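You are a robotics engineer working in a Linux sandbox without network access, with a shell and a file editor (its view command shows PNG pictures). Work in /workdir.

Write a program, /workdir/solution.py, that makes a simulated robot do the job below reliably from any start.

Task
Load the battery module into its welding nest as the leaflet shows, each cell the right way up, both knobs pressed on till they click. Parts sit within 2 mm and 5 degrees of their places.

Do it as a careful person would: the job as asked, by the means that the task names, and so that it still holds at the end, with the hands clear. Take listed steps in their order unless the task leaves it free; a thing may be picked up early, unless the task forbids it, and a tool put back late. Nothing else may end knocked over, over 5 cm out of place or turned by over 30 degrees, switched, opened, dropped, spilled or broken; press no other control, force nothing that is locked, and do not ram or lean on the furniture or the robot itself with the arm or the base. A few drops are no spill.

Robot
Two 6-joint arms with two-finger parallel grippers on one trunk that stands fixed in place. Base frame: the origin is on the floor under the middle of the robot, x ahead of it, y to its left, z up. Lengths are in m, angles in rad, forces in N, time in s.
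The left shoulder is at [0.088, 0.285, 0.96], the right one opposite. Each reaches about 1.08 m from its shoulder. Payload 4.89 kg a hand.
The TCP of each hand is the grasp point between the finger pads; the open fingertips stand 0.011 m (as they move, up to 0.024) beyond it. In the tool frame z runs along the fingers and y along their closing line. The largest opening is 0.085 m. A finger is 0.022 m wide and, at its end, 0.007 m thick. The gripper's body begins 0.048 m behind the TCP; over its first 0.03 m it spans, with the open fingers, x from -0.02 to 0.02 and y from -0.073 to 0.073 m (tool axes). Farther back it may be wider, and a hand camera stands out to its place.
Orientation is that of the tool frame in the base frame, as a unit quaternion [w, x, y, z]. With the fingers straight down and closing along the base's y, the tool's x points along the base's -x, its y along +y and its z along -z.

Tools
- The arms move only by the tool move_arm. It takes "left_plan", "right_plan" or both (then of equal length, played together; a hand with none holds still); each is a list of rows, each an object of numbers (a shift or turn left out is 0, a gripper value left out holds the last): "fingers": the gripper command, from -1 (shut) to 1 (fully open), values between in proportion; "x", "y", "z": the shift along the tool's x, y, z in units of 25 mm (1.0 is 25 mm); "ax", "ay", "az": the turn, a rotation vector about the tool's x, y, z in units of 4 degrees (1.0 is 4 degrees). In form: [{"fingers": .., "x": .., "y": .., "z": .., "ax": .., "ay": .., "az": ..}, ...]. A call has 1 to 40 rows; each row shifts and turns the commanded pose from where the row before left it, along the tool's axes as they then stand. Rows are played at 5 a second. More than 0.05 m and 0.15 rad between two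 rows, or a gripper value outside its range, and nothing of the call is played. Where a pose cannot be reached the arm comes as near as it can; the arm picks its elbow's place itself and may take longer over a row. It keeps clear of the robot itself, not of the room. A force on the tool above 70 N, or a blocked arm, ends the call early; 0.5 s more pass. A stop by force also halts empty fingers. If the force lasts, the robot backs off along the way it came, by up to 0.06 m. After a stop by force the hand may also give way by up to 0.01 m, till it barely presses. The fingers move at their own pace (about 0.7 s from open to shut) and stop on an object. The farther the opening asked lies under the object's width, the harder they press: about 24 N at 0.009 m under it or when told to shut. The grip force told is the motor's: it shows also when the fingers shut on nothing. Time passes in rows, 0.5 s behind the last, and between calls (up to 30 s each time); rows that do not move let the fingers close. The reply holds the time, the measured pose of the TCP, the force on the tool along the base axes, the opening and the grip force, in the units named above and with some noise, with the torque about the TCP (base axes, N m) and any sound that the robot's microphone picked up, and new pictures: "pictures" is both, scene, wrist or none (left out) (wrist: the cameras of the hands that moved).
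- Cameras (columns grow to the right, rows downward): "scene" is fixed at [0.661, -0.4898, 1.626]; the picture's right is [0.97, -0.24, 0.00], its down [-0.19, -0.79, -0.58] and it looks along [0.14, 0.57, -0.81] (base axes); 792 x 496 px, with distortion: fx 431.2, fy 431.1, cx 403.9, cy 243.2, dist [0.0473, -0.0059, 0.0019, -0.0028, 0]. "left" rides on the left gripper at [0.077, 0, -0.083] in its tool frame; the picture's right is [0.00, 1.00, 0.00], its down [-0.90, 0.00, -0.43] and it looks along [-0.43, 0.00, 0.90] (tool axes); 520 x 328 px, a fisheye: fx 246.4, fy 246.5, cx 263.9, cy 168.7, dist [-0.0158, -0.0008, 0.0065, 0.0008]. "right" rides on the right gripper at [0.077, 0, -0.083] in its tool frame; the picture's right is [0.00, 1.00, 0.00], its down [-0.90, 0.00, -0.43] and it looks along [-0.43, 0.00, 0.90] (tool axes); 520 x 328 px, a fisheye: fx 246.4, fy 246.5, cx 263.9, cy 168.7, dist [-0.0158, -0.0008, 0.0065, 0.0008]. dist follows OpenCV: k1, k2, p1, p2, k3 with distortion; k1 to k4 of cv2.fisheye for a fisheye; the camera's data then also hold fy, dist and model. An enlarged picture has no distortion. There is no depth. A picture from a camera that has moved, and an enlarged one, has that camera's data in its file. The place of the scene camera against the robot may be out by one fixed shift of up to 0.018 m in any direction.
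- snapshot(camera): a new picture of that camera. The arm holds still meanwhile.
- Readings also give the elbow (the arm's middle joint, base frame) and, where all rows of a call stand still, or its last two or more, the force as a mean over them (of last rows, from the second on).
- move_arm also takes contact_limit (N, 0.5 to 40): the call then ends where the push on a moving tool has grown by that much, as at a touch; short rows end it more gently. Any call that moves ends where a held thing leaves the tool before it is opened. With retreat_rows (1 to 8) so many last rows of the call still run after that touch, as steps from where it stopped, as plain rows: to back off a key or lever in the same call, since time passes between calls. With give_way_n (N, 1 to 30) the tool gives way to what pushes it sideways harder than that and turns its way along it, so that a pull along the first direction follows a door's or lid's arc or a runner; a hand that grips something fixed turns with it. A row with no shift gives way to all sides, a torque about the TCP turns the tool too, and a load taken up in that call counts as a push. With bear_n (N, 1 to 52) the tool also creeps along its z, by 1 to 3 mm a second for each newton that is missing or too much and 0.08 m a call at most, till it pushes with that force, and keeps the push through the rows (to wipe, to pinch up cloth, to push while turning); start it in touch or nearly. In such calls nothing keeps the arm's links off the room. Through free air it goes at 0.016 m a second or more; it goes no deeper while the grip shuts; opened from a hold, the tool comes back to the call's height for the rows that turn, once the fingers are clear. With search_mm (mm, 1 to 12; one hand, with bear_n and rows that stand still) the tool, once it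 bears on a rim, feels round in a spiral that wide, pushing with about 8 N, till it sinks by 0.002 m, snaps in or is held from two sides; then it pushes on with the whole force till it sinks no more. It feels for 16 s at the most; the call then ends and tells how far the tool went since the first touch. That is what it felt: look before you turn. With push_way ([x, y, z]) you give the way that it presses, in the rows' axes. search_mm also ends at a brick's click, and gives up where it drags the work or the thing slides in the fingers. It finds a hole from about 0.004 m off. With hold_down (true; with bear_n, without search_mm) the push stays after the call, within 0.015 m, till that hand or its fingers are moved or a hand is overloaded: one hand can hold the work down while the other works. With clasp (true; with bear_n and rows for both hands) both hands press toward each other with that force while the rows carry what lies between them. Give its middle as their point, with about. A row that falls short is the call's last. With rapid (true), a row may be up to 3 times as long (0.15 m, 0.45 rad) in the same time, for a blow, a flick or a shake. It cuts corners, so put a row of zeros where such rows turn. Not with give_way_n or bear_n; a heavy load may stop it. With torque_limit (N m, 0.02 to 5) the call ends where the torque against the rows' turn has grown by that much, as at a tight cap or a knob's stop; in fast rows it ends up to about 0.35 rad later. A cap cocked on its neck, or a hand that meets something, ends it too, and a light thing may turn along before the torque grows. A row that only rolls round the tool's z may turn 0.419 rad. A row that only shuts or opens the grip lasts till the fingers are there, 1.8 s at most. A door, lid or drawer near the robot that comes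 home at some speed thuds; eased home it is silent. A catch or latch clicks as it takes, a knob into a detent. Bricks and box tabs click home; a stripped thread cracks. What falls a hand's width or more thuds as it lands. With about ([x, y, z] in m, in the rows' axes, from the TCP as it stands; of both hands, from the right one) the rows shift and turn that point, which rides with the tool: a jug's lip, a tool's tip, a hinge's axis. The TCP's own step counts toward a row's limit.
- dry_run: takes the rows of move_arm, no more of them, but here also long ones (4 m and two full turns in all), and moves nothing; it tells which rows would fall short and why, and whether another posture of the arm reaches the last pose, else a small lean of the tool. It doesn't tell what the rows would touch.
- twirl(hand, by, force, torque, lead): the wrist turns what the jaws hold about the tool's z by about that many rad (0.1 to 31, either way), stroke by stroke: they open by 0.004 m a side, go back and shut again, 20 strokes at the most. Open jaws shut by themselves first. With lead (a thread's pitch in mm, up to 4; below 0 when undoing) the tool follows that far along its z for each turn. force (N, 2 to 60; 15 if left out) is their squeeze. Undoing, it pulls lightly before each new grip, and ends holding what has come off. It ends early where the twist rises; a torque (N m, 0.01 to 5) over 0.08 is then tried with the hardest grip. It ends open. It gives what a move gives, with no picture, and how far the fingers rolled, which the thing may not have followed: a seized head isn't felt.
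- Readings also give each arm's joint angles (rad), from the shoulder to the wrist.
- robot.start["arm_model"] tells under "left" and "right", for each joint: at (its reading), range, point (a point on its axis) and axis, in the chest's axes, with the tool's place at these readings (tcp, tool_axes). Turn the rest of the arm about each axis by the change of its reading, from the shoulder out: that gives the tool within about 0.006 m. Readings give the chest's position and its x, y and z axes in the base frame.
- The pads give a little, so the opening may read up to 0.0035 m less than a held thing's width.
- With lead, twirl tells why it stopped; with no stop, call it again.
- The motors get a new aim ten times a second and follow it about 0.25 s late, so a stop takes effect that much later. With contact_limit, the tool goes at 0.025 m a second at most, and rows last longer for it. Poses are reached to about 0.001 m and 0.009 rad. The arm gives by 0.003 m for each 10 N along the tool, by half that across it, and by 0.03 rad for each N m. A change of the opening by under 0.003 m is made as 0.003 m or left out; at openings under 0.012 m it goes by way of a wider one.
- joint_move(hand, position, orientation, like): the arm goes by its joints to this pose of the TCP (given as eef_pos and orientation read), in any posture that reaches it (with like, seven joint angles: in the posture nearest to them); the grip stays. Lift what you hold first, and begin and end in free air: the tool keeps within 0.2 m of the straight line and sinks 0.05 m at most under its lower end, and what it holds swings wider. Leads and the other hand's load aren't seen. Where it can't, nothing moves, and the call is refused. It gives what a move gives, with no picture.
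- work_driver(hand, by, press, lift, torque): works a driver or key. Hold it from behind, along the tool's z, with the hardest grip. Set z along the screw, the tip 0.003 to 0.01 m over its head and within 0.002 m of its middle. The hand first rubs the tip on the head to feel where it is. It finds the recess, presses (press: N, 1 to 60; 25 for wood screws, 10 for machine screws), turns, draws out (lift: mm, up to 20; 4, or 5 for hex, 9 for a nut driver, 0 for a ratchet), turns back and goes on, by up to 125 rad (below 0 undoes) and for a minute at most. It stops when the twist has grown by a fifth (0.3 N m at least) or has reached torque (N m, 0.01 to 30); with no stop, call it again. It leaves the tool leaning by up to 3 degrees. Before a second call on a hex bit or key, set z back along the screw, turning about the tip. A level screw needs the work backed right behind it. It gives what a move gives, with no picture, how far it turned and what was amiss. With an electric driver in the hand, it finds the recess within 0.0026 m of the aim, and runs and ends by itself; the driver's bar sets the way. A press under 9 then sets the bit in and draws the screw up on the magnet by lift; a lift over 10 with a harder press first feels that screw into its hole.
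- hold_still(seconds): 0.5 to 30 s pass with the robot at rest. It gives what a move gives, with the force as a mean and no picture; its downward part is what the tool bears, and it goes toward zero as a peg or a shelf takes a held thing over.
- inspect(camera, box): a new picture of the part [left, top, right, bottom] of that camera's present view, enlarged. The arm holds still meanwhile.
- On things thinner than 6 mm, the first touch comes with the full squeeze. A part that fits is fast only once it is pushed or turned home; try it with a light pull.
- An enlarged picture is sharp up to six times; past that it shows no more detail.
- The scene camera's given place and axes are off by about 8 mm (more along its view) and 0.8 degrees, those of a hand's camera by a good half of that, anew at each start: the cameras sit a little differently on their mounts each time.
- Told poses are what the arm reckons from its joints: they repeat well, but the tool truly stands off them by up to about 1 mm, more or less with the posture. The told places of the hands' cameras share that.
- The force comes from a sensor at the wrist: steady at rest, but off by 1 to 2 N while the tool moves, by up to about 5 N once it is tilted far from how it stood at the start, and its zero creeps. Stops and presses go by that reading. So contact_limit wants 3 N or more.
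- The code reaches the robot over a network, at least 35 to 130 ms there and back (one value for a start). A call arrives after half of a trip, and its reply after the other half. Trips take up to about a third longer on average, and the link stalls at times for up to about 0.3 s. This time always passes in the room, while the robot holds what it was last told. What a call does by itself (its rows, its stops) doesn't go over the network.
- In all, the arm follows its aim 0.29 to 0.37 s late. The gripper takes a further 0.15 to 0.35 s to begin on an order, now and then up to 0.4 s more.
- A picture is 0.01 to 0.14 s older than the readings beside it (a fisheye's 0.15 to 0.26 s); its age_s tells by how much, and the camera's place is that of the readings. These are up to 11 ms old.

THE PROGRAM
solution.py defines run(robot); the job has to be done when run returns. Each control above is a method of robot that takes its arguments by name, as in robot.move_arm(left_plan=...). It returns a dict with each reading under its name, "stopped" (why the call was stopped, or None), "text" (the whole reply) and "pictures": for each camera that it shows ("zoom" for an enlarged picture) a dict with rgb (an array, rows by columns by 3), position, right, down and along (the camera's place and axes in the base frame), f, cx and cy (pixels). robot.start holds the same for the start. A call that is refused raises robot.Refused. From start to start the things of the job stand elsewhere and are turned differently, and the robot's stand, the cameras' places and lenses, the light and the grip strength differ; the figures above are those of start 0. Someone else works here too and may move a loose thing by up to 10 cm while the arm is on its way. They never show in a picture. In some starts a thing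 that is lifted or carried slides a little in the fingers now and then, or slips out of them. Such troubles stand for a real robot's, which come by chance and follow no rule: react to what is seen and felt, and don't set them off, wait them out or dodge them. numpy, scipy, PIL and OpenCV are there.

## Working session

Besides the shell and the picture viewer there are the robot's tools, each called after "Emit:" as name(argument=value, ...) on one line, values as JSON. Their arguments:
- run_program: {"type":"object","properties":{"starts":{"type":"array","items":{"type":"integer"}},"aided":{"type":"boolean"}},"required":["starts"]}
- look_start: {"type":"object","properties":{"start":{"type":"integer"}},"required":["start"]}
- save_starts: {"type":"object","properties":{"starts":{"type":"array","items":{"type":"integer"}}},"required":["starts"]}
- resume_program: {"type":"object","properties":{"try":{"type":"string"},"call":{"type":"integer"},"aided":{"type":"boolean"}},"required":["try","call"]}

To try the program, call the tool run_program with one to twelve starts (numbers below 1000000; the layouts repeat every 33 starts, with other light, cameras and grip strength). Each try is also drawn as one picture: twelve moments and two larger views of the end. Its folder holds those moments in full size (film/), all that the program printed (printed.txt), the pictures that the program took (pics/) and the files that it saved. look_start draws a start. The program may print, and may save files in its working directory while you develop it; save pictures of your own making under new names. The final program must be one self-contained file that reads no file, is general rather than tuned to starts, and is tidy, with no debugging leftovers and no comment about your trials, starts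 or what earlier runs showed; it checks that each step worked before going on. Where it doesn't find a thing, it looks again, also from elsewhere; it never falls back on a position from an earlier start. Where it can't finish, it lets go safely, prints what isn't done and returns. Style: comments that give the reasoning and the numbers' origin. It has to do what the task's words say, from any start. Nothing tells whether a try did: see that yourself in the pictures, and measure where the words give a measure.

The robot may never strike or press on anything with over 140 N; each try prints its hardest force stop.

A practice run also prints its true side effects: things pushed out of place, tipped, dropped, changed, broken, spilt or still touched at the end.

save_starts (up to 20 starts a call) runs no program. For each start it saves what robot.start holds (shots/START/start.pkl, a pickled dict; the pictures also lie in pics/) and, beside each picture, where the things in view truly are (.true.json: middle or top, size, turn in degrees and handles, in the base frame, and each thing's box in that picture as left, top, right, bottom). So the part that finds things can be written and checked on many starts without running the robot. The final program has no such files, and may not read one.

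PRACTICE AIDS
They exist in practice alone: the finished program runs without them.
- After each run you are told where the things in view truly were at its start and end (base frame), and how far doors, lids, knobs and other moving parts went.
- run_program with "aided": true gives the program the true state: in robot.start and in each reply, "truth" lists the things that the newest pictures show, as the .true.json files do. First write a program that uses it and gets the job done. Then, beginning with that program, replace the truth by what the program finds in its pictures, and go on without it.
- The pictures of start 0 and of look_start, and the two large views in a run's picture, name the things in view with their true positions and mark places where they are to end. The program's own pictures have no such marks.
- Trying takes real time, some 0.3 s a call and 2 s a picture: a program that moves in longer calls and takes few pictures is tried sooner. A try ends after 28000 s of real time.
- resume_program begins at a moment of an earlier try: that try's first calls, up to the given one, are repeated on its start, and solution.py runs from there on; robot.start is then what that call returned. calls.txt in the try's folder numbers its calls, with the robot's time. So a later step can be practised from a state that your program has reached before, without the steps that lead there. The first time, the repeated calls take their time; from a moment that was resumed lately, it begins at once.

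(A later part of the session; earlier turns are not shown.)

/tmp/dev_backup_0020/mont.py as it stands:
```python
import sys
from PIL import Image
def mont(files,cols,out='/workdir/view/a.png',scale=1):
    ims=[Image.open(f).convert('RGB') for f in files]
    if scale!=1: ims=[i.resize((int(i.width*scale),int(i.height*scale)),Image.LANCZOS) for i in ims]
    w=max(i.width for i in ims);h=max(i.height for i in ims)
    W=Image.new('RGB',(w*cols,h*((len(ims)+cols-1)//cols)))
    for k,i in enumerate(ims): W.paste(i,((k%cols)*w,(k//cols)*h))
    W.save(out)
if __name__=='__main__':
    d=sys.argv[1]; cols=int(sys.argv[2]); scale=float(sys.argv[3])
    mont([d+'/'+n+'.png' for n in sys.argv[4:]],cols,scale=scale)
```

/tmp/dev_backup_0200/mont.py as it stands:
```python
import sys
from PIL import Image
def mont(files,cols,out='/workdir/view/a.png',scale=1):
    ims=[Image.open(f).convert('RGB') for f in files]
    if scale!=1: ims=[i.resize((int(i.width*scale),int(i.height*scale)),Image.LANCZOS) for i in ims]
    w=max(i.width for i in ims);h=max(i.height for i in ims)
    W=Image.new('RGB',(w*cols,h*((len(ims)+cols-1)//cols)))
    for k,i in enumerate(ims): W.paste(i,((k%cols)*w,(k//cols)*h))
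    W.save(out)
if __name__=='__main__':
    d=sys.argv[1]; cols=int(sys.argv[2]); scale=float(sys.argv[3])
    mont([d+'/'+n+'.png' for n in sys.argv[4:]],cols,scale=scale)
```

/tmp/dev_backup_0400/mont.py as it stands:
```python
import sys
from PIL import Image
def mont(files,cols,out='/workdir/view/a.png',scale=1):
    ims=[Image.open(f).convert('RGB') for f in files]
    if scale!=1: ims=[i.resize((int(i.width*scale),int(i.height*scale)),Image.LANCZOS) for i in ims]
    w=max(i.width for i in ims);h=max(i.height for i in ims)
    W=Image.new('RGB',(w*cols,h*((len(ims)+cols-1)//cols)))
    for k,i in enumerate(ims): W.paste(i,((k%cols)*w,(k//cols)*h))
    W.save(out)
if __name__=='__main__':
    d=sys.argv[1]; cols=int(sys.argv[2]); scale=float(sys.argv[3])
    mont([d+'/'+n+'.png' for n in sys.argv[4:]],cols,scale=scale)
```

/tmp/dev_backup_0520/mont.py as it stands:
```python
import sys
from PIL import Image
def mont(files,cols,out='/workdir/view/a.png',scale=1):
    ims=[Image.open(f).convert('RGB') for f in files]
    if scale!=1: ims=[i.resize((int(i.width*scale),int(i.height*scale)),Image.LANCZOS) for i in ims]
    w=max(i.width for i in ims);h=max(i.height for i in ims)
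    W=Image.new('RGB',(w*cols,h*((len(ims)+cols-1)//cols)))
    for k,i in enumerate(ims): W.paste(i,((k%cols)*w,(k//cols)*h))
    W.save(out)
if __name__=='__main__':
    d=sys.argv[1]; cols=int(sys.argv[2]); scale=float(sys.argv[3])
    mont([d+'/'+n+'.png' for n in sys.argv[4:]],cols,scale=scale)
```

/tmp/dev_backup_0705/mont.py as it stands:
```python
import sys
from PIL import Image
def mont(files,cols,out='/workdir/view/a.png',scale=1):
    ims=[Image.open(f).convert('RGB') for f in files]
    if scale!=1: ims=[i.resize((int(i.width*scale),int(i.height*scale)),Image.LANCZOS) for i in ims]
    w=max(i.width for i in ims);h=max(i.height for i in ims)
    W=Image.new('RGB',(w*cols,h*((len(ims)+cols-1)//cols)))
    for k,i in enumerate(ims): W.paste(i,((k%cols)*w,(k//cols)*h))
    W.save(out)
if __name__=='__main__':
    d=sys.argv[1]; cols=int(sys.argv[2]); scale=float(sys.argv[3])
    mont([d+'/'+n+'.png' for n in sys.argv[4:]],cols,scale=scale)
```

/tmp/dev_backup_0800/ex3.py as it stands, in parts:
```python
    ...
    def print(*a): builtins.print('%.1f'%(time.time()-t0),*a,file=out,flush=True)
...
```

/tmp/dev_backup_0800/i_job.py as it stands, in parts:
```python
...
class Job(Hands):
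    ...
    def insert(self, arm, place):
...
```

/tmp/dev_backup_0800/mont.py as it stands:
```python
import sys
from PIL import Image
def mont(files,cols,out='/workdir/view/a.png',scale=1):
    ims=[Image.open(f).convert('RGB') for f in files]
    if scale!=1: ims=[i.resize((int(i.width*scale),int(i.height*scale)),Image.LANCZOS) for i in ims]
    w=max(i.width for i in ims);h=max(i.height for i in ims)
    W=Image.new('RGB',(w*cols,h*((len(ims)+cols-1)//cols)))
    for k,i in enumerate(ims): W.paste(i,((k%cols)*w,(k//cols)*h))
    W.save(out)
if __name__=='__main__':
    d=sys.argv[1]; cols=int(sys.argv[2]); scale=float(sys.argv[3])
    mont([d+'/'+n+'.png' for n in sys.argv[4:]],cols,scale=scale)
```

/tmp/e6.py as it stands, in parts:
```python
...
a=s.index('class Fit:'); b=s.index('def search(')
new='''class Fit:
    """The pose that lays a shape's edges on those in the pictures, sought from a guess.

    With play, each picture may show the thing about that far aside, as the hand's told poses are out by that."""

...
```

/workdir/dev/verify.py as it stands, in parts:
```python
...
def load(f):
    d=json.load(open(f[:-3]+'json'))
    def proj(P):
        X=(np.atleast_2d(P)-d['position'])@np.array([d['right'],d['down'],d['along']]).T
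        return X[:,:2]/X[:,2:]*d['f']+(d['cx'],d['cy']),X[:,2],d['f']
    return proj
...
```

View /workdir/view/a.png

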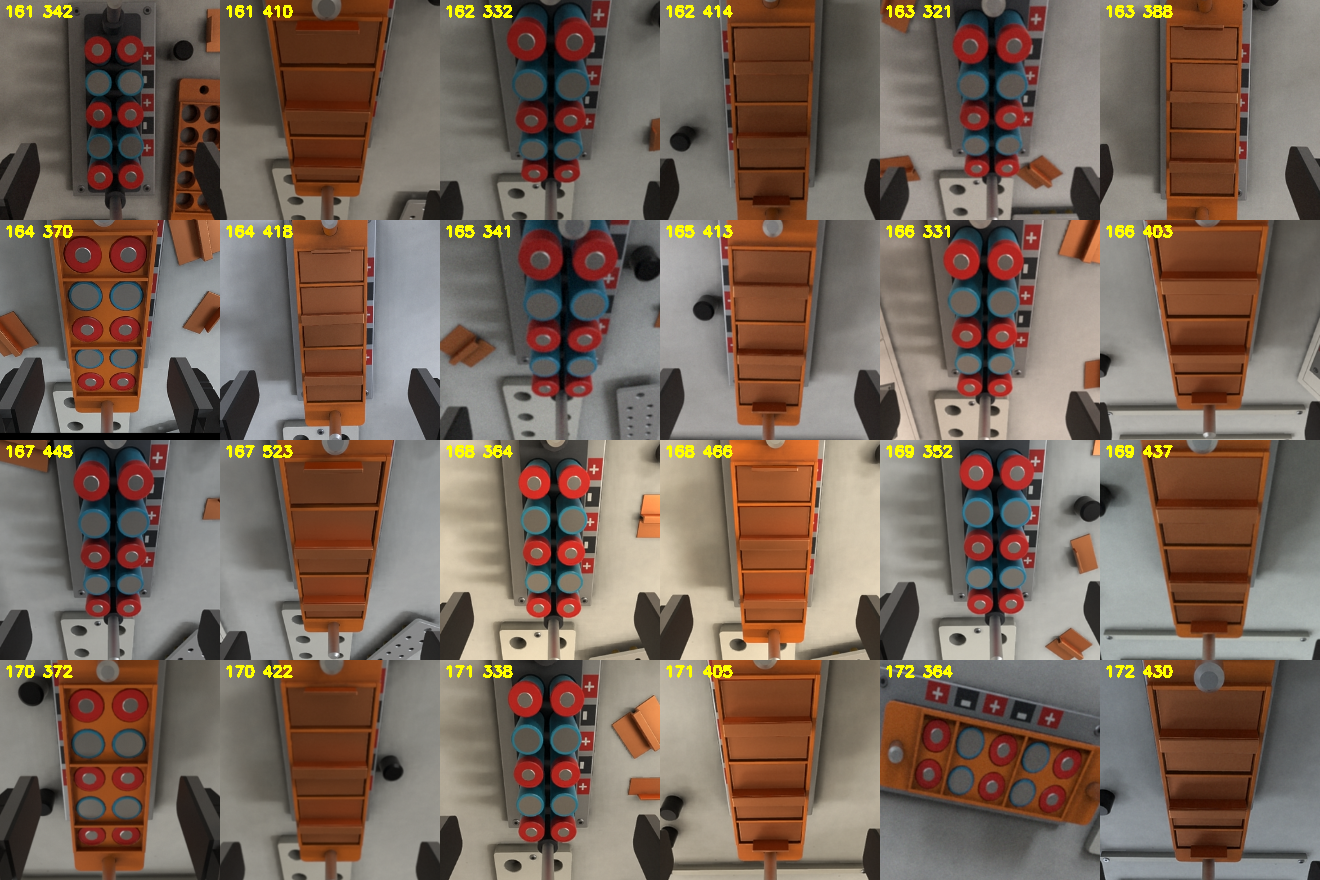

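View /workdir/view/b.png

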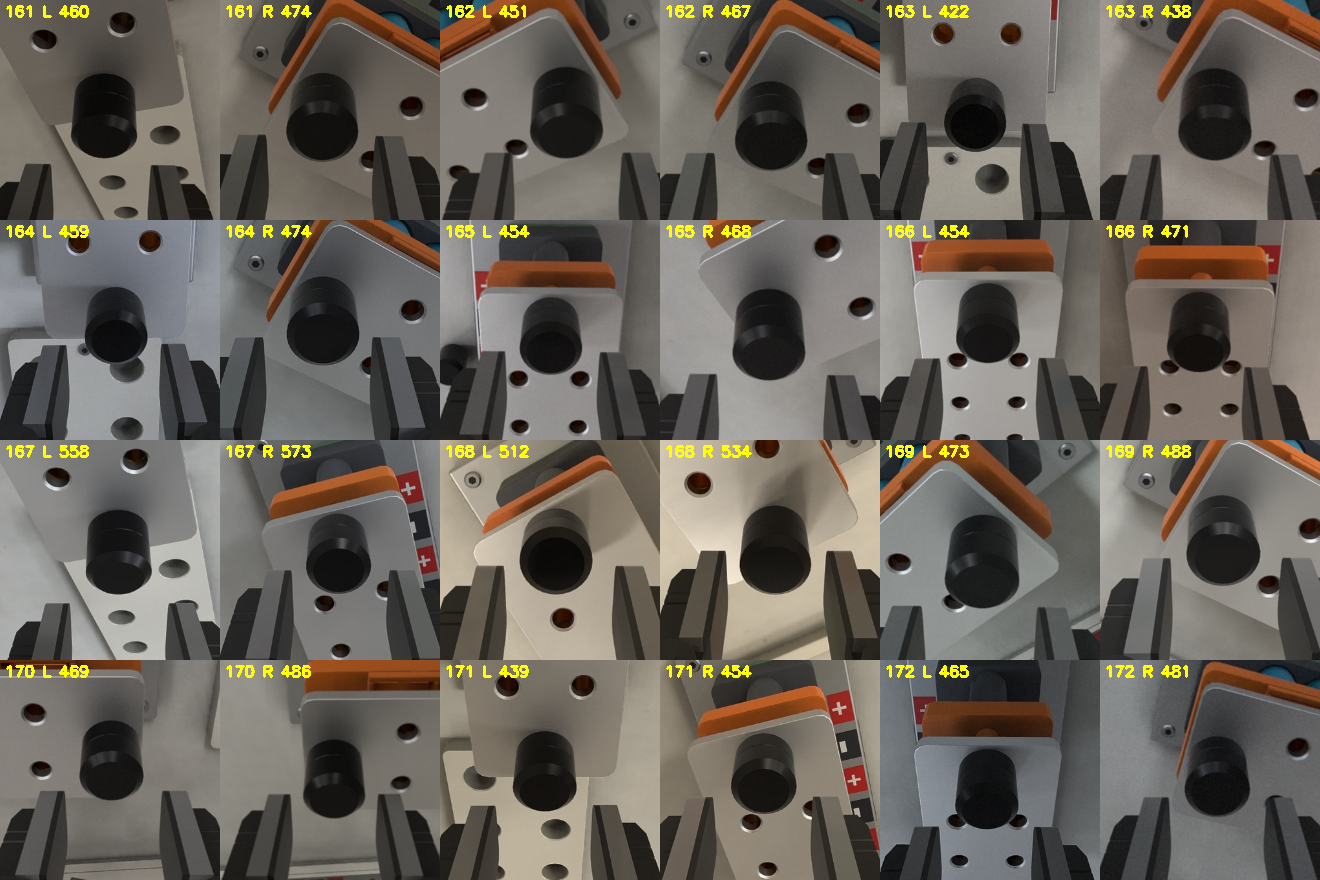

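Emit:
run_program(starts=[173,174,175,176,177,178,179,180,181])

```text
start 173: the program ran to its end; ended at 1071 s after 517 calls; force stops 0; side effects: none; picture: runs/049_start173/film.png
truly, at the start (base frame, m): insulating plate middle [0.688, -0.312, 0.752], turned -89.0 degrees; lower cell frame middle [1.075, -0.335, 0.769], turned 104.0 degrees; upper cell frame middle [0.87, -0.345, 0.758], turned -89.0 degrees; battery cell middle [0.828, 0.339, 0.775], turned -90.0 degrees; battery cell middle [0.882, 0.339, 0.775], turned -90.0 degrees; battery cell middle [0.828, 0.287, 0.775], turned -90.0 degrees; battery cell middle [0.966, 0.265, 0.775], turned -162.0 degrees; battery cell middle [0.828, 0.235, 0.775], turned -90.0 degrees; battery cell middle [0.882, 0.235, 0.775], turned -90.0 degrees; battery cell middle [0.828, 0.183, 0.775], turned -90.0 degrees; battery cell middle [0.882, 0.183, 0.775], turned -90.0 degrees; battery cell middle [0.828, 0.131, 0.775], turned -90.0 degrees; battery cell middle [0.882, 0.131, 0.775], turned -90.0 degrees; bridge bus bar middle [0.698, 0.135, 0.746], turned 88.0 degrees; bridge bus bar middle [0.718, -0.042, 0.746], turned -120.0 degrees; terminal bus bar middle [0.916, -0.183, 0.746], turned -132.0 degrees
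truly, at the end (base frame, m): insulating plate middle [0.835, -0.04, 0.757], turned 90.0 degrees; lower cell frame middle [0.835, -0.04, 0.788], turned -90.0 degrees; upper cell frame middle [0.835, -0.04, 0.825], turned -90.0 degrees; battery cell middle [0.848, 0.012, 0.794], turned -135.0 degrees; battery cell middle [0.848, -0.014, 0.794], turned -60.0 degrees; battery cell middle [0.848, -0.066, 0.794], turned -13.0 degrees; battery cell middle [0.822, -0.066, 0.794], turned 41.0 degrees; battery cell middle [0.822, 0.012, 0.794], turned -45.0 degrees; battery cell middle [0.822, -0.014, 0.794], turned -9.0 degrees; battery cell middle [0.848, -0.092, 0.794], turned -59.0 degrees; battery cell middle [0.822, -0.04, 0.794], turned -114.0 degrees; battery cell middle [0.848, -0.04, 0.794], turned -51.0 degrees; battery cell middle [0.822, -0.092, 0.794], turned -114.0 degrees; bridge bus bar middle [0.835, -0.053, 0.835], turned 90.0 degrees; bridge bus bar middle [0.835, -0.001, 0.835], turned -90.0 degrees; terminal bus bar middle [0.834, -0.093, 0.835], turned -90.0 degrees
Trying again: the terminal bus bar slipped out of the fingers
Trying again: the bridge bus bar doesn't go in
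The module is loaded and both knobs have clicked.

start 174: the program ran to its end; ended at 2971 s after 1296 calls; force stops 0; side effects: none; picture: runs/049_start174/film.png
truly, at the start (base frame, m): insulating plate middle [0.774, -0.308, 0.752], turned -90.0 degrees; lower cell frame middle [0.692, -0.333, 0.769], turned -91.0 degrees; upper cell frame middle [0.876, -0.31, 0.758], turned -90.0 degrees; battery cell middle [0.878, 0.339, 0.775], turned -90.0 degrees; battery cell middle [0.943, 0.374, 0.775], turned 103.0 degrees; battery cell middle [0.878, 0.287, 0.775], turned -90.0 degrees; battery cell middle [0.932, 0.287, 0.775], turned -90.0 degrees; battery cell middle [0.878, 0.235, 0.775], turned -90.0 degrees; battery cell middle [0.932, 0.235, 0.775], turned -90.0 degrees; battery cell middle [0.878, 0.183, 0.775], turned -90.0 degrees; battery cell middle [0.932, 0.183, 0.775], turned -90.0 degrees; battery cell middle [0.807, -0.02, 0.775], turned 24.0 degrees; battery cell middle [0.932, 0.131, 0.775], turned -90.0 degrees; bridge bus bar middle [0.769, 0.092, 0.746], turned -139.0 degrees; bridge bus bar middle [0.792, 0.192, 0.746], turned -80.0 degrees; terminal bus bar middle [0.782, -0.175, 0.746], turned -117.0 degrees
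truly, at the end (base frame, m): insulating plate middle [0.885, -0.04, 0.757], turned -90.0 degrees; lower cell frame middle [0.885, -0.04, 0.788], turned -90.0 degrees; upper cell frame middle [0.885, -0.04, 0.825], turned -90.0 degrees; battery cell middle [0.898, 0.012, 0.794], turned -135.0 degrees; battery cell middle [0.898, -0.014, 0.794], turned 32.0 degrees; battery cell middle [0.898, -0.066, 0.794], turned -60.0 degrees; battery cell middle [0.872, -0.014, 0.794], turned -54.0 degrees; battery cell middle [0.872, 0.012, 0.794], turned -51.0 degrees; battery cell middle [0.872, -0.04, 0.794], turned -142.0 degrees; battery cell middle [0.898, -0.091, 0.794], turned -59.0 degrees; battery cell middle [0.872, -0.066, 0.794], turned 10.0 degrees; battery cell middle [0.898, -0.04, 0.794], turned 39.0 degrees; battery cell middle [0.872, -0.092, 0.794], turned -116.0 degrees; bridge bus bar middle [0.885, -0.002, 0.835], turned -90.0 degrees; bridge bus bar middle [0.885, -0.053, 0.835], turned -90.0 degrees; terminal bus bar middle [0.885, -0.091, 0.837], turned -89.0 degrees
Trying again: the insulating plate slipped out of the fingers
Trying again: the terminal bus bar slipped out of the fingers
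Trying again: the knob doesn't go in
Trying again: the knob doesn't go in
Trying again: the knob doesn't go in
Trying again: the knob doesn't go in
Trying again: the knob doesn't go in
Trying again: the knob doesn't go in
Trying again: the knob doesn't go in
Trying again: the knob doesn't show in the fingers
Stopped: too many tries. Not done: right knob.

start 175: the program ran to its end; ended at 1033 s after 448 calls; force stops 0; side effects: none; picture: runs/049_start175/film.png
truly, at the start (base frame, m): insulating plate middle [0.69, -0.395, 0.752], turned -91.0 degrees; lower cell frame middle [0.99, -0.398, 0.777], turned -43.0 degrees; upper cell frame middle [0.826, -0.36, 0.758], turned -90.0 degrees; battery cell middle [0.791, 0.284, 0.775], turned 58.0 degrees; battery cell middle [0.945, 0.334, 0.775], turned -9.0 degrees; battery cell middle [0.828, 0.237, 0.775], turned -90.0 degrees; battery cell middle [0.882, 0.237, 0.775], turned -90.0 degrees; battery cell middle [0.828, 0.185, 0.775], turned -90.0 degrees; battery cell middle [0.882, 0.185, 0.775], turned -90.0 degrees; battery cell middle [0.828, 0.133, 0.775], turned -90.0 degrees; battery cell middle [0.882, 0.133, 0.775], turned -90.0 degrees; battery cell middle [0.796, 0.031, 0.775], turned 58.0 degrees; battery cell middle [0.882, 0.081, 0.775], turned -90.0 degrees; bridge bus bar middle [0.941, -0.07, 0.746], turned -90.0 degrees; bridge bus bar middle [0.655, 0.019, 0.746], turned -6.0 degrees; terminal bus bar middle [0.766, -0.114, 0.746], turned -12.0 degrees
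truly, at the end (base frame, m): insulating plate middle [0.835, -0.09, 0.757], turned -90.0 degrees; lower cell frame middle [0.835, -0.09, 0.788], turned 90.0 degrees; upper cell frame middle [0.835, -0.09, 0.825], turned -90.0 degrees; battery cell middle [0.848, -0.116, 0.794], turned -149.0 degrees; battery cell middle [0.848, -0.064, 0.794], turned 160.0 degrees; battery cell middle [0.822, -0.038, 0.794], turned -45.0 degrees; battery cell middle [0.822, -0.064, 0.794], turned -10.0 degrees; battery cell middle [0.822, -0.09, 0.794], turned -113.0 degrees; battery cell middle [0.822, -0.116, 0.794], turned -90.0 degrees; battery cell middle [0.822, -0.142, 0.794], turned -115.0 degrees; battery cell middle [0.848, -0.09, 0.794], turned 43.0 degrees; bridge bus bar middle [0.834, -0.051, 0.835], turned -90.0 degrees; bridge bus bar middle [0.834, -0.103, 0.835], turned -90.0 degrees; terminal bus bar middle [0.835, -0.143, 0.835], turned -90.0 degrees; welding mask middle [0.835, -0.09, 0.841], turned 90.0 degrees; lock knob middle [0.835, -0.01, 0.863], turned 118.0 degrees
The module is loaded and both knobs have clicked.

start 176: the program ran to its end; ended at 960 s after 448 calls; force stops 0; side effects: none; picture: runs/049_start176/film.png
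truly, at the start (base frame, m): insulating plate middle [0.748, -0.36, 0.752], turned -91.0 degrees; lower cell frame middle [0.915, -0.45, 0.776], turned -100.0 degrees; upper cell frame middle [0.826, -0.36, 0.758], turned -90.0 degrees; battery cell middle [0.828, 0.289, 0.775], turned -90.0 degrees; battery cell middle [0.882, 0.289, 0.775], turned -90.0 degrees; battery cell middle [0.828, 0.237, 0.775], turned -90.0 degrees; battery cell middle [0.916, 0.233, 0.775], turned -59.0 degrees; battery cell middle [0.828, 0.185, 0.775], turned -90.0 degrees; battery cell middle [0.972, 0.179, 0.775], turned -37.0 degrees; battery cell middle [0.828, 0.133, 0.775], turned -90.0 degrees; battery cell middle [0.882, 0.133, 0.775], turned -90.0 degrees; battery cell middle [0.828, 0.081, 0.775], turned -90.0 degrees; battery cell middle [0.882, 0.081, 0.775], turned -90.0 degrees; bridge bus bar middle [0.945, 0.056, 0.746], turned -111.0 degrees; bridge bus bar middle [0.912, -0.169, 0.746], turned 172.0 degrees; terminal bus bar middle [0.706, -0.127, 0.746], turned -21.0 degrees
truly, at the end (base frame, m): insulating plate middle [0.835, -0.09, 0.757], turned -90.0 degrees; lower cell frame middle [0.835, -0.09, 0.788], turned -90.0 degrees; upper cell frame middle [0.835, -0.09, 0.825], turned -90.0 degrees; battery cell middle [0.848, -0.064, 0.794], turned 122.0 degrees; battery cell middle [0.848, -0.116, 0.794], turned -30.0 degrees; battery cell middle [0.822, -0.038, 0.794], turned -44.0 degrees; battery cell middle [0.822, -0.064, 0.794], turned 36.0 degrees; battery cell middle [0.822, -0.09, 0.794], turned -114.0 degrees; battery cell middle [0.822, -0.142, 0.794], turned -66.0 degrees; battery cell middle [0.822, -0.116, 0.794], turned -9.0 degrees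; battery cell middle [0.848, -0.142, 0.794], turned 163.0 degrees; bridge bus bar middle [0.835, -0.103, 0.835], turned -90.0 degrees; bridge bus bar middle [0.835, -0.051, 0.835], turned 90.0 degrees; terminal bus bar middle [0.835, -0.142, 0.835], turned -90.0 degrees; welding mask middle [0.835, -0.09, 0.841], turned -90.0 degrees; lock knob middle [0.835, -0.01, 0.863], turned -38.0 degrees
Trying again: the welding mask slipped out of the fingers
The module is loaded and both knobs have clicked.

start 177: the program ran to its end; ended at 921 s after 421 calls; force stops 0; side effects: none; picture: runs/049_start177/film.png
truly, at the start (base frame, m): insulating plate middle [0.781, -0.293, 0.752], turned -90.0 degrees; lower cell frame middle [1.007, -0.325, 0.779], turned -85.0 degrees; upper cell frame middle [0.876, -0.31, 0.758], turned -90.0 degrees; battery cell middle [0.84, 0.339, 0.775], turned 123.0 degrees; battery cell middle [0.906, 0.381, 0.775], turned 154.0 degrees; battery cell middle [0.878, 0.287, 0.775], turned -90.0 degrees; battery cell middle [0.932, 0.287, 0.775], turned -90.0 degrees; battery cell middle [0.878, 0.235, 0.775], turned -90.0 degrees; battery cell middle [0.932, 0.235, 0.775], turned -90.0 degrees; battery cell middle [0.878, 0.183, 0.775], turned -90.0 degrees; battery cell middle [0.932, 0.183, 0.775], turned -90.0 degrees; battery cell middle [0.857, 0.092, 0.775], turned -89.0 degrees; battery cell middle [0.932, 0.131, 0.775], turned -90.0 degrees; bridge bus bar middle [0.732, -0.001, 0.746], turned 49.0 degrees; bridge bus bar middle [0.774, 0.221, 0.746], turned 131.0 degrees; terminal bus bar middle [0.743, -0.104, 0.746], turned -100.0 degrees
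truly, at the end (base frame, m): insulating plate middle [0.885, -0.04, 0.757], turned 90.0 degrees; lower cell frame middle [0.885, -0.04, 0.788], turned -90.0 degrees; upper cell frame middle [0.885, -0.04, 0.825], turned -90.0 degrees; battery cell middle [0.898, 0.012, 0.794], turned 78.0 degrees; battery cell middle [0.898, -0.014, 0.794], turned 27.0 degrees; battery cell middle [0.898, -0.066, 0.794], turned -60.0 degrees; battery cell middle [0.872, -0.015, 0.794], turned -54.0 degrees; battery cell middle [0.872, 0.012, 0.794], turned -51.0 degrees; battery cell middle [0.872, -0.04, 0.794], turned -141.0 degrees; battery cell middle [0.898, -0.092, 0.794], turned -60.0 degrees; battery cell middle [0.872, -0.066, 0.794], turned 9.0 degrees; battery cell middle [0.898, -0.04, 0.794], turned -29.0 degrees; battery cell middle [0.872, -0.092, 0.794], turned -114.0 degrees; bridge bus bar middle [0.885, -0.001, 0.835], turned -90.0 degrees; bridge bus bar middle [0.885, -0.053, 0.835], turned 90.0 degrees; terminal bus bar middle [0.885, -0.093, 0.835], turned -90.0 degrees
The module is loaded and both knobs have clicked.

start 178: the program ran to its end; ended at 884 s after 410 calls; force stops 0; side effects: none; picture: runs/049_start178/film.png
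truly, at the start (base frame, m): insulating plate middle [0.731, -0.277, 0.752], turned -93.0 degrees; lower cell frame middle [1.003, -0.309, 0.774], turned -51.0 degrees; upper cell frame middle [0.817, -0.242, 0.758], turned -94.0 degrees; battery cell middle [0.797, 0.419, 0.775], turned -53.0 degrees; battery cell middle [1.005, 0.299, 0.775], turned 21.0 degrees; battery cell middle [0.828, 0.337, 0.775], turned -90.0 degrees; battery cell middle [0.882, 0.337, 0.775], turned -90.0 degrees; battery cell middle [0.828, 0.285, 0.775], turned -90.0 degrees; battery cell middle [0.882, 0.285, 0.775], turned -90.0 degrees; battery cell middle [0.828, 0.233, 0.775], turned -90.0 degrees; battery cell middle [0.954, 0.107, 0.775], turned 6.0 degrees; battery cell middle [0.74, 0.162, 0.775], turned 172.0 degrees; battery cell middle [0.882, 0.181, 0.775], turned -90.0 degrees; bridge bus bar middle [0.735, 0.084, 0.746], turned 170.0 degrees; bridge bus bar middle [0.628, -0.209, 0.746], turned -69.0 degrees; terminal bus bar middle [0.667, -0.057, 0.746], turned -124.0 degrees
truly, at the end (base frame, m): insulating plate middle [0.835, 0.01, 0.757], turned 90.0 degrees; lower cell frame middle [0.835, 0.01, 0.788], turned -90.0 degrees; upper cell frame middle [0.835, 0.01, 0.825], turned -90.0 degrees; battery cell middle [0.848, 0.062, 0.794], turned -98.0 degrees; battery cell middle [0.822, -0.016, 0.794], turned -109.0 degrees; battery cell middle [0.848, -0.016, 0.794], turned -30.0 degrees; battery cell middle [0.848, 0.036, 0.794], turned -90.0 degrees; battery cell middle [0.848, -0.042, 0.794], turned -150.0 degrees; battery cell middle [0.822, 0.036, 0.794], turned -8.0 degrees; battery cell middle [0.822, 0.01, 0.794], turned -114.0 degrees; battery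 cell middle [0.822, -0.042, 0.794], turned -39.0 degrees; battery cell middle [0.848, 0.01, 0.794], turned 157.0 degrees; battery cell middle [0.822, 0.062, 0.794], turned -21.0 degrees; bridge bus bar middle [0.836, 0.049, 0.835], turned 90.0 degrees; bridge bus bar middle [0.835, -0.002, 0.835], turned -90.0 degrees; terminal bus bar middle [0.836, -0.043, 0.835], turned -90.0 degrees
The module is loaded and both knobs have clicked.

start 179: the program ran to its end; ended at 1017 s after 454 calls; force stops 0; side effects: none; picture: runs/049_start179/film.png
truly, at the start (base frame, m): insulating plate middle [0.733, -0.377, 0.752], turned -91.0 degrees; lower cell frame middle [0.949, -0.358, 0.779], turned 78.0 degrees; upper cell frame middle [0.834, -0.447, 0.755], turned -84.0 degrees; battery cell middle [0.828, 0.289, 0.775], turned -90.0 degrees; battery cell middle [0.888, 0.325, 0.775], turned 112.0 degrees; battery cell middle [0.828, 0.237, 0.775], turned -90.0 degrees; battery cell middle [0.882, 0.237, 0.775], turned -90.0 degrees; battery cell middle [0.828, 0.185, 0.775], turned -90.0 degrees; battery cell middle [0.882, 0.185, 0.775], turned -90.0 degrees; battery cell middle [0.828, 0.133, 0.775], turned -90.0 degrees; battery cell middle [0.953, 0.084, 0.775], turned 46.0 degrees; battery cell middle [0.828, 0.081, 0.775], turned -90.0 degrees; battery cell middle [0.882, 0.081, 0.775], turned -90.0 degrees; bridge bus bar middle [0.748, -0.096, 0.746], turned -116.0 degrees; bridge bus bar middle [0.64, 0.019, 0.746], turned -63.0 degrees; terminal bus bar middle [0.905, -0.115, 0.746], turned 13.0 degrees
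truly, at the end (base frame, m): insulating plate middle [0.835, -0.09, 0.757], turned -90.0 degrees; lower cell frame middle [0.835, -0.09, 0.788], turned 90.0 degrees; upper cell frame middle [0.835, -0.09, 0.825], turned -90.0 degrees; battery cell middle [0.848, -0.116, 0.794], turned -1.0 degrees; battery cell middle [0.848, -0.064, 0.794], turned -81.0 degrees; battery cell middle [0.822, -0.038, 0.794], turned -45.0 degrees; battery cell middle [0.822, -0.064, 0.794], turned -9.0 degrees; battery cell middle [0.822, -0.09, 0.794], turned -114.0 degrees; battery cell middle [0.822, -0.116, 0.794], turned -88.0 degrees; battery cell middle [0.848, -0.09, 0.794], turned -60.0 degrees; battery cell middle [0.822, -0.142, 0.794], turned 20.0 degrees; battery cell middle [0.848, -0.038, 0.794], turned -90.0 degrees; battery cell middle [0.848, -0.142, 0.794], turned 150.0 degrees; bridge bus bar middle [0.835, -0.051, 0.835], turned -90.0 degrees; bridge bus bar middle [0.835, -0.103, 0.835], turned -90.0 degrees; terminal bus bar middle [0.835, -0.143, 0.835], turned -90.0 degrees
Trying again: the fingers missed the terminal bus bar
The module is loaded and both knobs have clicked.

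start 180: the program ran to its end; ended at 963 s after 430 calls; force stops 0; side effects: none; picture: runs/049_start180/film.png
truly, at the start (base frame, m): insulating plate middle [0.743, -0.135, 0.75], turned -86.0 degrees; lower cell frame middle [0.967, -0.269, 0.778], turned -8.0 degrees; upper cell frame middle [0.824, -0.19, 0.758], turned -89.0 degrees; battery cell middle [0.828, 0.439, 0.775], turned -90.0 degrees; battery cell middle [0.933, 0.427, 0.775], turned 43.0 degrees; battery cell middle [0.828, 0.387, 0.775], turned -90.0 degrees; battery cell middle [0.882, 0.387, 0.775], turned -90.0 degrees; battery cell middle [0.828, 0.335, 0.775], turned -90.0 degrees; battery cell middle [0.882, 0.335, 0.775], turned -90.0 degrees; battery cell middle [0.828, 0.283, 0.775], turned -90.0 degrees; battery cell middle [0.882, 0.283, 0.775], turned -90.0 degrees; battery cell middle [0.658, 0.096, 0.775], turned 177.0 degrees; battery cell middle [0.882, 0.231, 0.775], turned -90.0 degrees; bridge bus bar middle [0.709, 0.11, 0.746], turned 0.0 degrees; bridge bus bar middle [0.913, 0.001, 0.746], turned 77.0 degrees; terminal bus bar middle [0.973, -0.123, 0.746], turned -163.0 degrees
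truly, at the end (base frame, m): insulating plate middle [0.835, 0.06, 0.757], turned -90.0 degrees; lower cell frame middle [0.835, 0.06, 0.788], turned 90.0 degrees; upper cell frame middle [0.835, 0.06, 0.825], turned -90.0 degrees; battery cell middle [0.848, 0.086, 0.794], turned -75.0 degrees; battery cell middle [0.848, 0.034, 0.794], turned 93.0 degrees; battery cell middle [0.848, 0.112, 0.794], turned -135.0 degrees; battery cell middle [0.822, 0.086, 0.794], turned -36.0 degrees; battery cell middle [0.848, 0.06, 0.794], turned -165.0 degrees; battery cell middle [0.822, 0.06, 0.794], turned -140.0 degrees; battery cell middle [0.822, 0.112, 0.794], turned -51.0 degrees; battery cell middle [0.822, 0.034, 0.794], turned -89.0 degrees; battery cell middle [0.848, 0.008, 0.794], turned 162.0 degrees; battery cell middle [0.822, 0.008, 0.794], turned -115.0 degrees; bridge bus bar middle [0.835, 0.047, 0.835], turned -90.0 degrees; bridge bus bar middle [0.835, 0.099, 0.835], turned 91.0 degrees; terminal bus bar middle [0.835, 0.008, 0.835], turned -90.0 degrees
The module is loaded and both knobs have clicked.

start 181: the program ran to its end; ended at 1256 s after 493 calls; force stops 0; side effects: none; picture: runs/049_start181/film.png
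truly, at the start (base frame, m): insulating plate middle [0.74, -0.329, 0.752], turned -93.0 degrees; lower cell frame middle [1.027, -0.383, 0.769], turned -114.0 degrees; upper cell frame middle [0.839, -0.294, 0.758], turned -92.0 degrees; battery cell middle [0.828, 0.339, 0.775], turned -90.0 degrees; battery cell middle [0.93, 0.222, 0.775], turned 115.0 degrees; battery cell middle [0.828, 0.287, 0.775], turned -90.0 degrees; battery cell middle [0.977, 0.219, 0.775], turned -10.0 degrees; battery cell middle [0.828, 0.235, 0.775], turned -90.0 degrees; battery cell middle [0.882, 0.235, 0.775], turned -90.0 degrees; battery cell middle [0.828, 0.183, 0.775], turned -90.0 degrees; battery cell middle [0.882, 0.183, 0.775], turned -90.0 degrees; battery cell middle [0.752, 0.07, 0.775], turned 96.0 degrees; battery cell middle [0.882, 0.131, 0.775], turned -90.0 degrees; bridge bus bar middle [0.753, 0.01, 0.746], turned 150.0 degrees; bridge bus bar middle [0.662, -0.082, 0.746], turned -159.0 degrees; terminal bus bar middle [0.934, -0.188, 0.746], turned -135.0 degrees
truly, at the end (base frame, m): insulating plate middle [0.835, -0.04, 0.757], turned 90.0 degrees; lower cell frame middle [0.835, -0.04, 0.788], turned 90.0 degrees; upper cell frame middle [0.835, -0.04, 0.825], turned -90.0 degrees; battery cell middle [0.848, -0.014, 0.794], turned 121.0 degrees; battery cell middle [0.822, -0.066, 0.794], turned 144.0 degrees; battery cell middle [0.848, -0.04, 0.794], turned -149.0 degrees; battery cell middle [0.822, -0.092, 0.794], turned -40.0 degrees; battery cell middle [0.822, 0.012, 0.794], turned -24.0 degrees; battery cell middle [0.848, -0.066, 0.794], turned -60.0 degrees; battery cell middle [0.848, -0.092, 0.794], turned -60.0 degrees; battery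 cell middle [0.822, -0.014, 0.794], turned 2.0 degrees; battery cell middle [0.822, -0.04, 0.794], turned -115.0 degrees; bridge bus bar middle [0.835, -0.053, 0.835], turned 90.0 degrees; bridge bus bar middle [0.835, -0.001, 0.835], turned 90.0 degrees; terminal bus bar middle [0.835, -0.093, 0.835], turned -90.0 degrees; welding mask middle [0.835, -0.04, 0.841], turned 90.0 degrees
Trying again: the fingers missed the lower cell frame
The module is loaded and both knobs have clicked.
```

```bash
cd /workdir && python3 dev/verify.py 049 173:.835:-.04 174:.885:-.04 175:.835:-.09 176:.835:-.09 177:.885:-.04 178:.835:.01 179:.835:-.09 180:.835:.06 181:.835:-.04; python3 - <<'E'
import json,glob,numpy as np
fs=sorted(glob.glob('/workdir/runs/049_start174/pics/*_zoom.png'),key=lambda f:int(f.split('/')[-1].split('_')[0]))
for f in fs:
    n=int(f.split('/')[-1].split('_')[0])
    if 360<n<580:
        d=json.load(open(f[:-3]+'json')); p=np.array(d['position']); a=np.array(d['along'])
        q=p+a*(0.8-p[2])/a[2]
        print(n,np.round(p*1000).astype(int),np.round(q[:2]*1000).astype(int),round(d['f']))
E
```

```text
368 [ 885 -155  930] [884 -22] 418
374 [ 885 -155  953] [883   1] 441
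376 [ 730 -270  918] [ 775 -180] 1001
381 [ 682 -496 1171] [ 783 -515] 431
383 [ 794 -468 1132] [1044 -513] 428
385 [ 796 -176 1132] [1045 -221] 428
387 [ 681 -203 1170] [ 783 -220] 431
390 [ 682  382 1169] [781 365] 433
392 [ 795  412 1132] [1045  366] 432
394 [ 796  118 1132] [1046   72] 432
396 [ 682   90 1169] [783  70] 433
400 [ 730 -204  972] [ 799 -163] 1118
402 [846 -59 932] [ 768 -193] 1106
404 [ 896 -251  931] [ 764 -173] 1106
406 [ 739 -282  919] [ 774 -187] 964
411 [ 883 -200  969] [883 -53] 513
413 [ 884 -200  931] [884 -86] 513
420 [ 885 -200  931] [884 -86] 510
426 [ 884 -200  931] [883 -86] 514
432 [ 885 -201  930] [885 -88] 513
438 [ 885 -199  931] [884 -85] 513
444 [ 885 -199  931] [884 -87] 513
450 [ 884 -201  967] [883 -55] 734
452 [ 792  -97 1064] [979 -98] 1014
454 [699 175 910] [772  91] 1075
459 [777  -2 960] [938  -1] 499
461 [776   0 924] [901   0] 499
466 [778  -1 960] [938  -1] 706
468 [681 176 901] [801 196] 800
473 [772 -54 949] [952 -52] 484
475 [771 -54 912] [909 -53] 481
481 [772 -52 951] [955 -54] 683
483 [ 883 -185  940] [882  21] 400
485 [635 249 891] [737 332] 576
490 [ 885 -185  943] [884  20] 540
492 [ 884 -187  918] [883 -13] 550
498 [ 885 -187  903] [884 -37] 550
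502 [ 885 -187  941] [884  19] 618
504 [ 853 -284  916] [ 854 -166] 829
507 [ 876 -282  916] [ 853 -166] 850
512 [792 -13 964] [936  71] 607
521 [787 -16 947] [922  62] 666
523 [ 603 -166  933] [ 694 -141] 926
528 [ 793 -146  982] [ 918 -111] 553
538 [ 794 -144  978] [ 908 -113] 564
547 [ 794 -145  980] [ 910 -113] 564
557 [ 784 -146  966] [ 905 -115] 547
566 [ 782 -147  964] [ 904 -113] 535
575 [ 783 -148  964] [ 905 -114] 535
```

View /workdir/view/a.png

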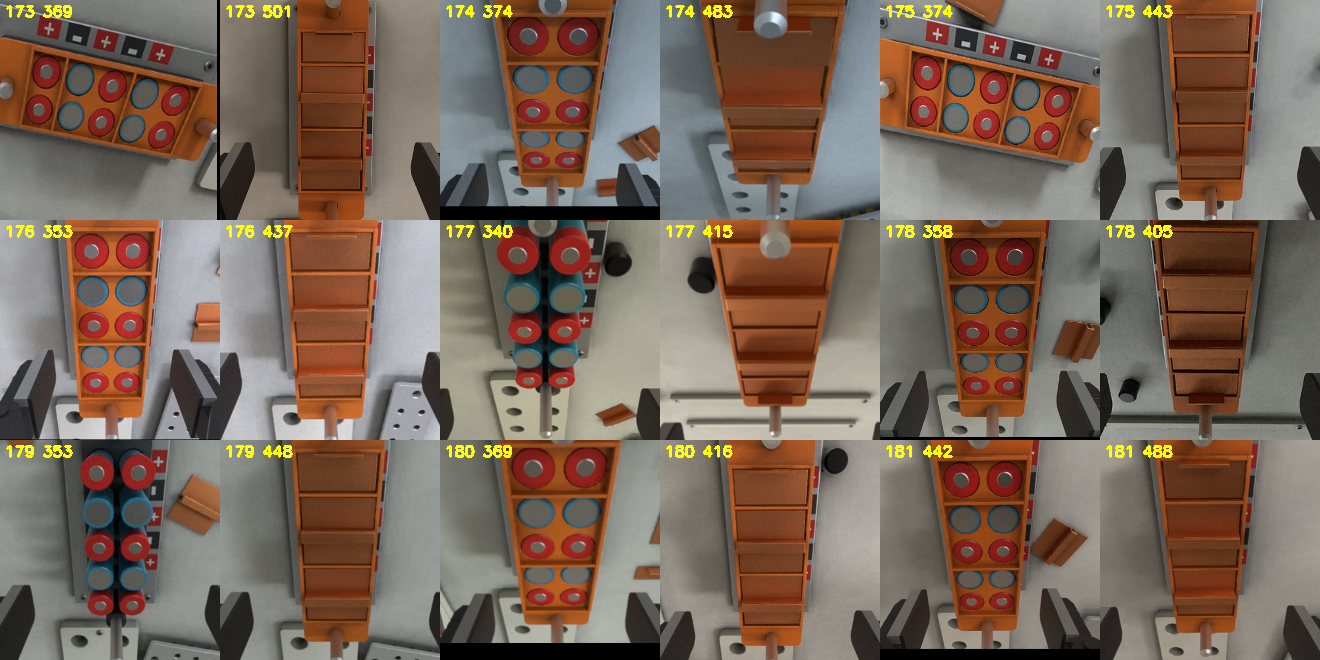

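View /workdir/view/b.png

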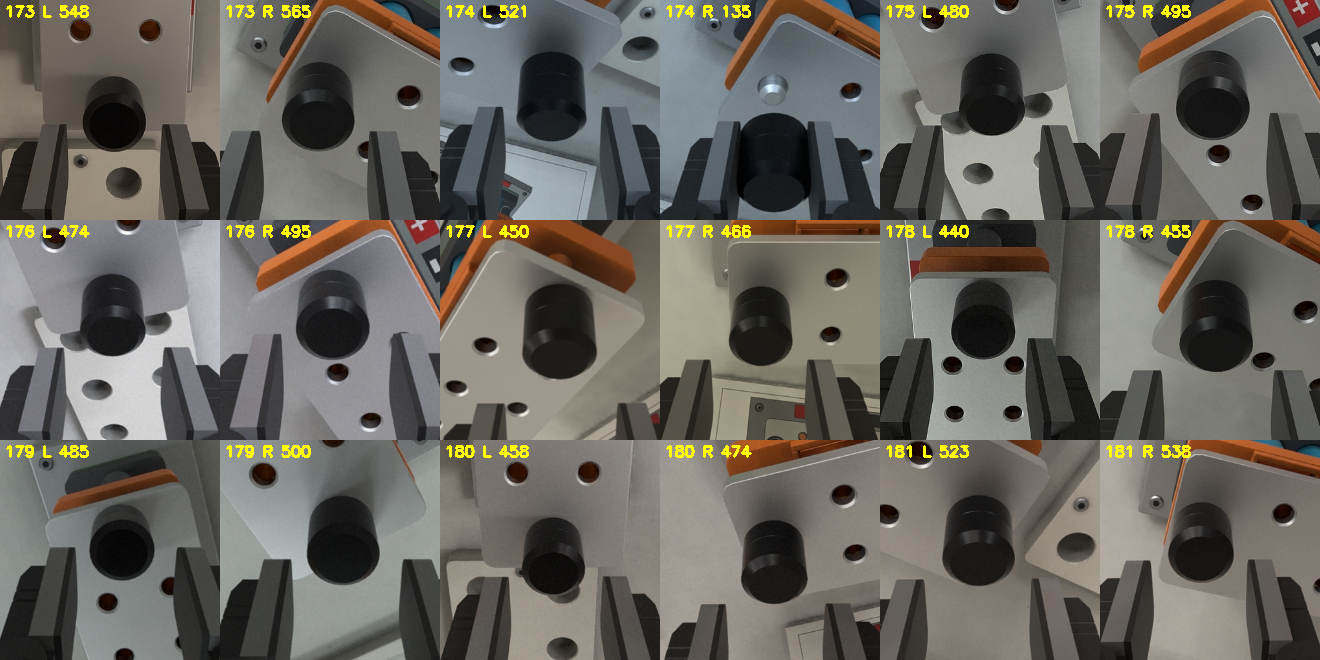

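```bash
cd /workdir && python3 - <<'E'
import sys; sys.path.insert(0,'dev')
from mont import mont
mont([f'runs/049_start174/pics/{n}_zoom.png' for n in (406,411,413,444,450,452)],3,scale=0.85)
E
sed -n '345,420p' runs/049_start174/calls.txt | tr '\n' ';' | cut -c1-2200
```

```text
345 811.1 s inspect;346 813.9 s move_arm;347 816.1 s move_arm;348 816.2 s inspect;349 818.0 s move_arm;350 818.1 s inspect;351 820.5 s move_arm;352 820.6 s inspect;353 822.5 s move_arm;354 822.5 s inspect;355 830.9 s move_arm;356 834.5 s move_arm;357 834.6 s inspect;358 839.7 s move_arm;359 839.8 s inspect;360 848.0 s move_arm;361 848.1 s inspect;362 855.6 s move_arm;363 855.7 s inspect;364 861.4 s move_arm;365 862.8 s move_arm;366 865.3 s move_arm;367 868.2 s move_arm;368 868.2 s inspect;369 870.9 s move_arm;370 871.0 s inspect;371 872.9 s move_arm;372 874.9 s move_arm;373 876.6 s move_arm;374 878.0 s move_arm;375 879.4 s move_arm;376 879.5 s inspect;377 881.4 s move_arm;378 883.3 s move_arm;379 885.0 s move_arm;380 886.4 s move_arm;381 887.7 s move_arm;382 887.8 s inspect;383 889.7 s move_arm;384 891.7 s move_arm;385 893.3 s move_arm;386 894.6 s move_arm;387 896.0 s move_arm;388 896.1 s inspect;389 898.0 s move_arm;390 900.6 s move_arm;391 902.2 s move_arm;392 903.6 s move_arm;393 905.0 s move_arm;394 905.1 s inspect;395 907.0 s move_arm;396 909.5 s move_arm;397 911.5 s move_arm;398 912.7 s move_arm;399 914.1 s move_arm;400 914.2 s inspect;401 916.1 s move_arm;402 918.0 s move_arm;403 920.1 s move_arm;404 921.7 s move_arm;405 921.8 s inspect;406 925.5 s move_arm;407 925.8 s inspect;408 928.5 s move_arm;409 928.6 s inspect;410 934.5 s move_arm;411 935.9 s move_arm;412 938.5 s move_arm;413 941.9 s move_arm;414 942.0 s inspect;415 944.7 s move_arm;416 944.8 s inspect;417 946.6 s move_arm;418 948.6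 s move_arm;419 950.2 s move_arm;420 951.8 s move_arm;
```

View /workdir/view/a.png

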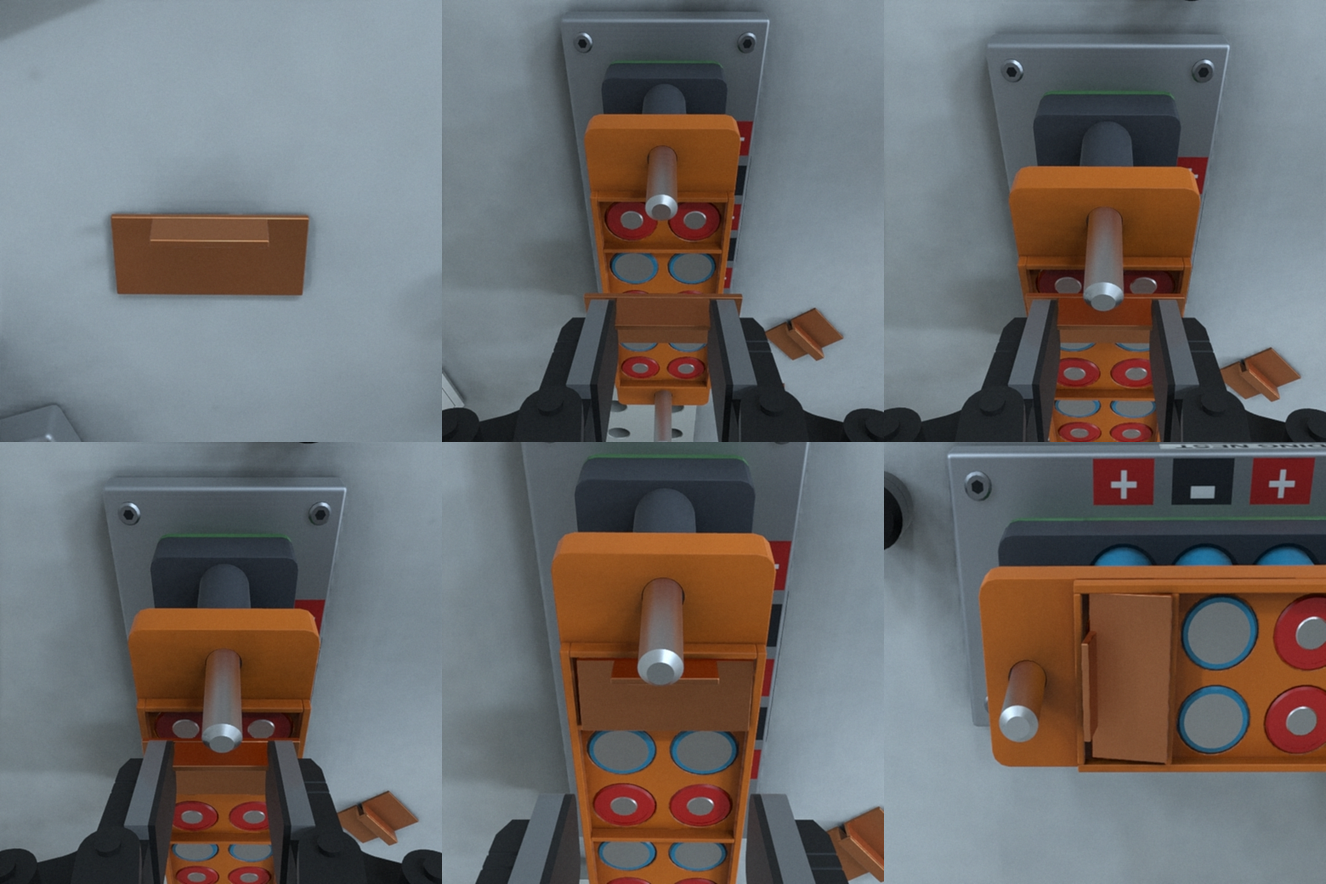

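```bash
cd /workdir && for d in runs/047_start* runs/048_start* runs/049_start*; do cmp -s solution.py $d/solution.py || echo "differs $d"; done; ls -d runs/04[789]_start* | wc -l; cat runs/04[789]_start*/printed.txt | sed -E 's/the (insulating plate|lower cell frame|upper cell frame|battery cell|bridge bus bar|terminal bus bar|welding mask|knob)/the PART/' | sort | uniq -c | sort -rn; grep -c "open(\|pickle\|# DEV\|truth" solution.py
```

```text
33
     32 The module is loaded and both knobs have clicked.
     21 Trying again: the PART slipped out of the fingers
      9 Trying again: the PART doesn't go in
      7 Trying again: the fingers missed the PART
      2 Trying again: the PART is no longer where it was
      1 Trying again: the PART has slid too far in the fingers
      1 Trying again: the PART doesn't show in the fingers
      1 Stopped: too many tries. Not done: right knob.
0
```

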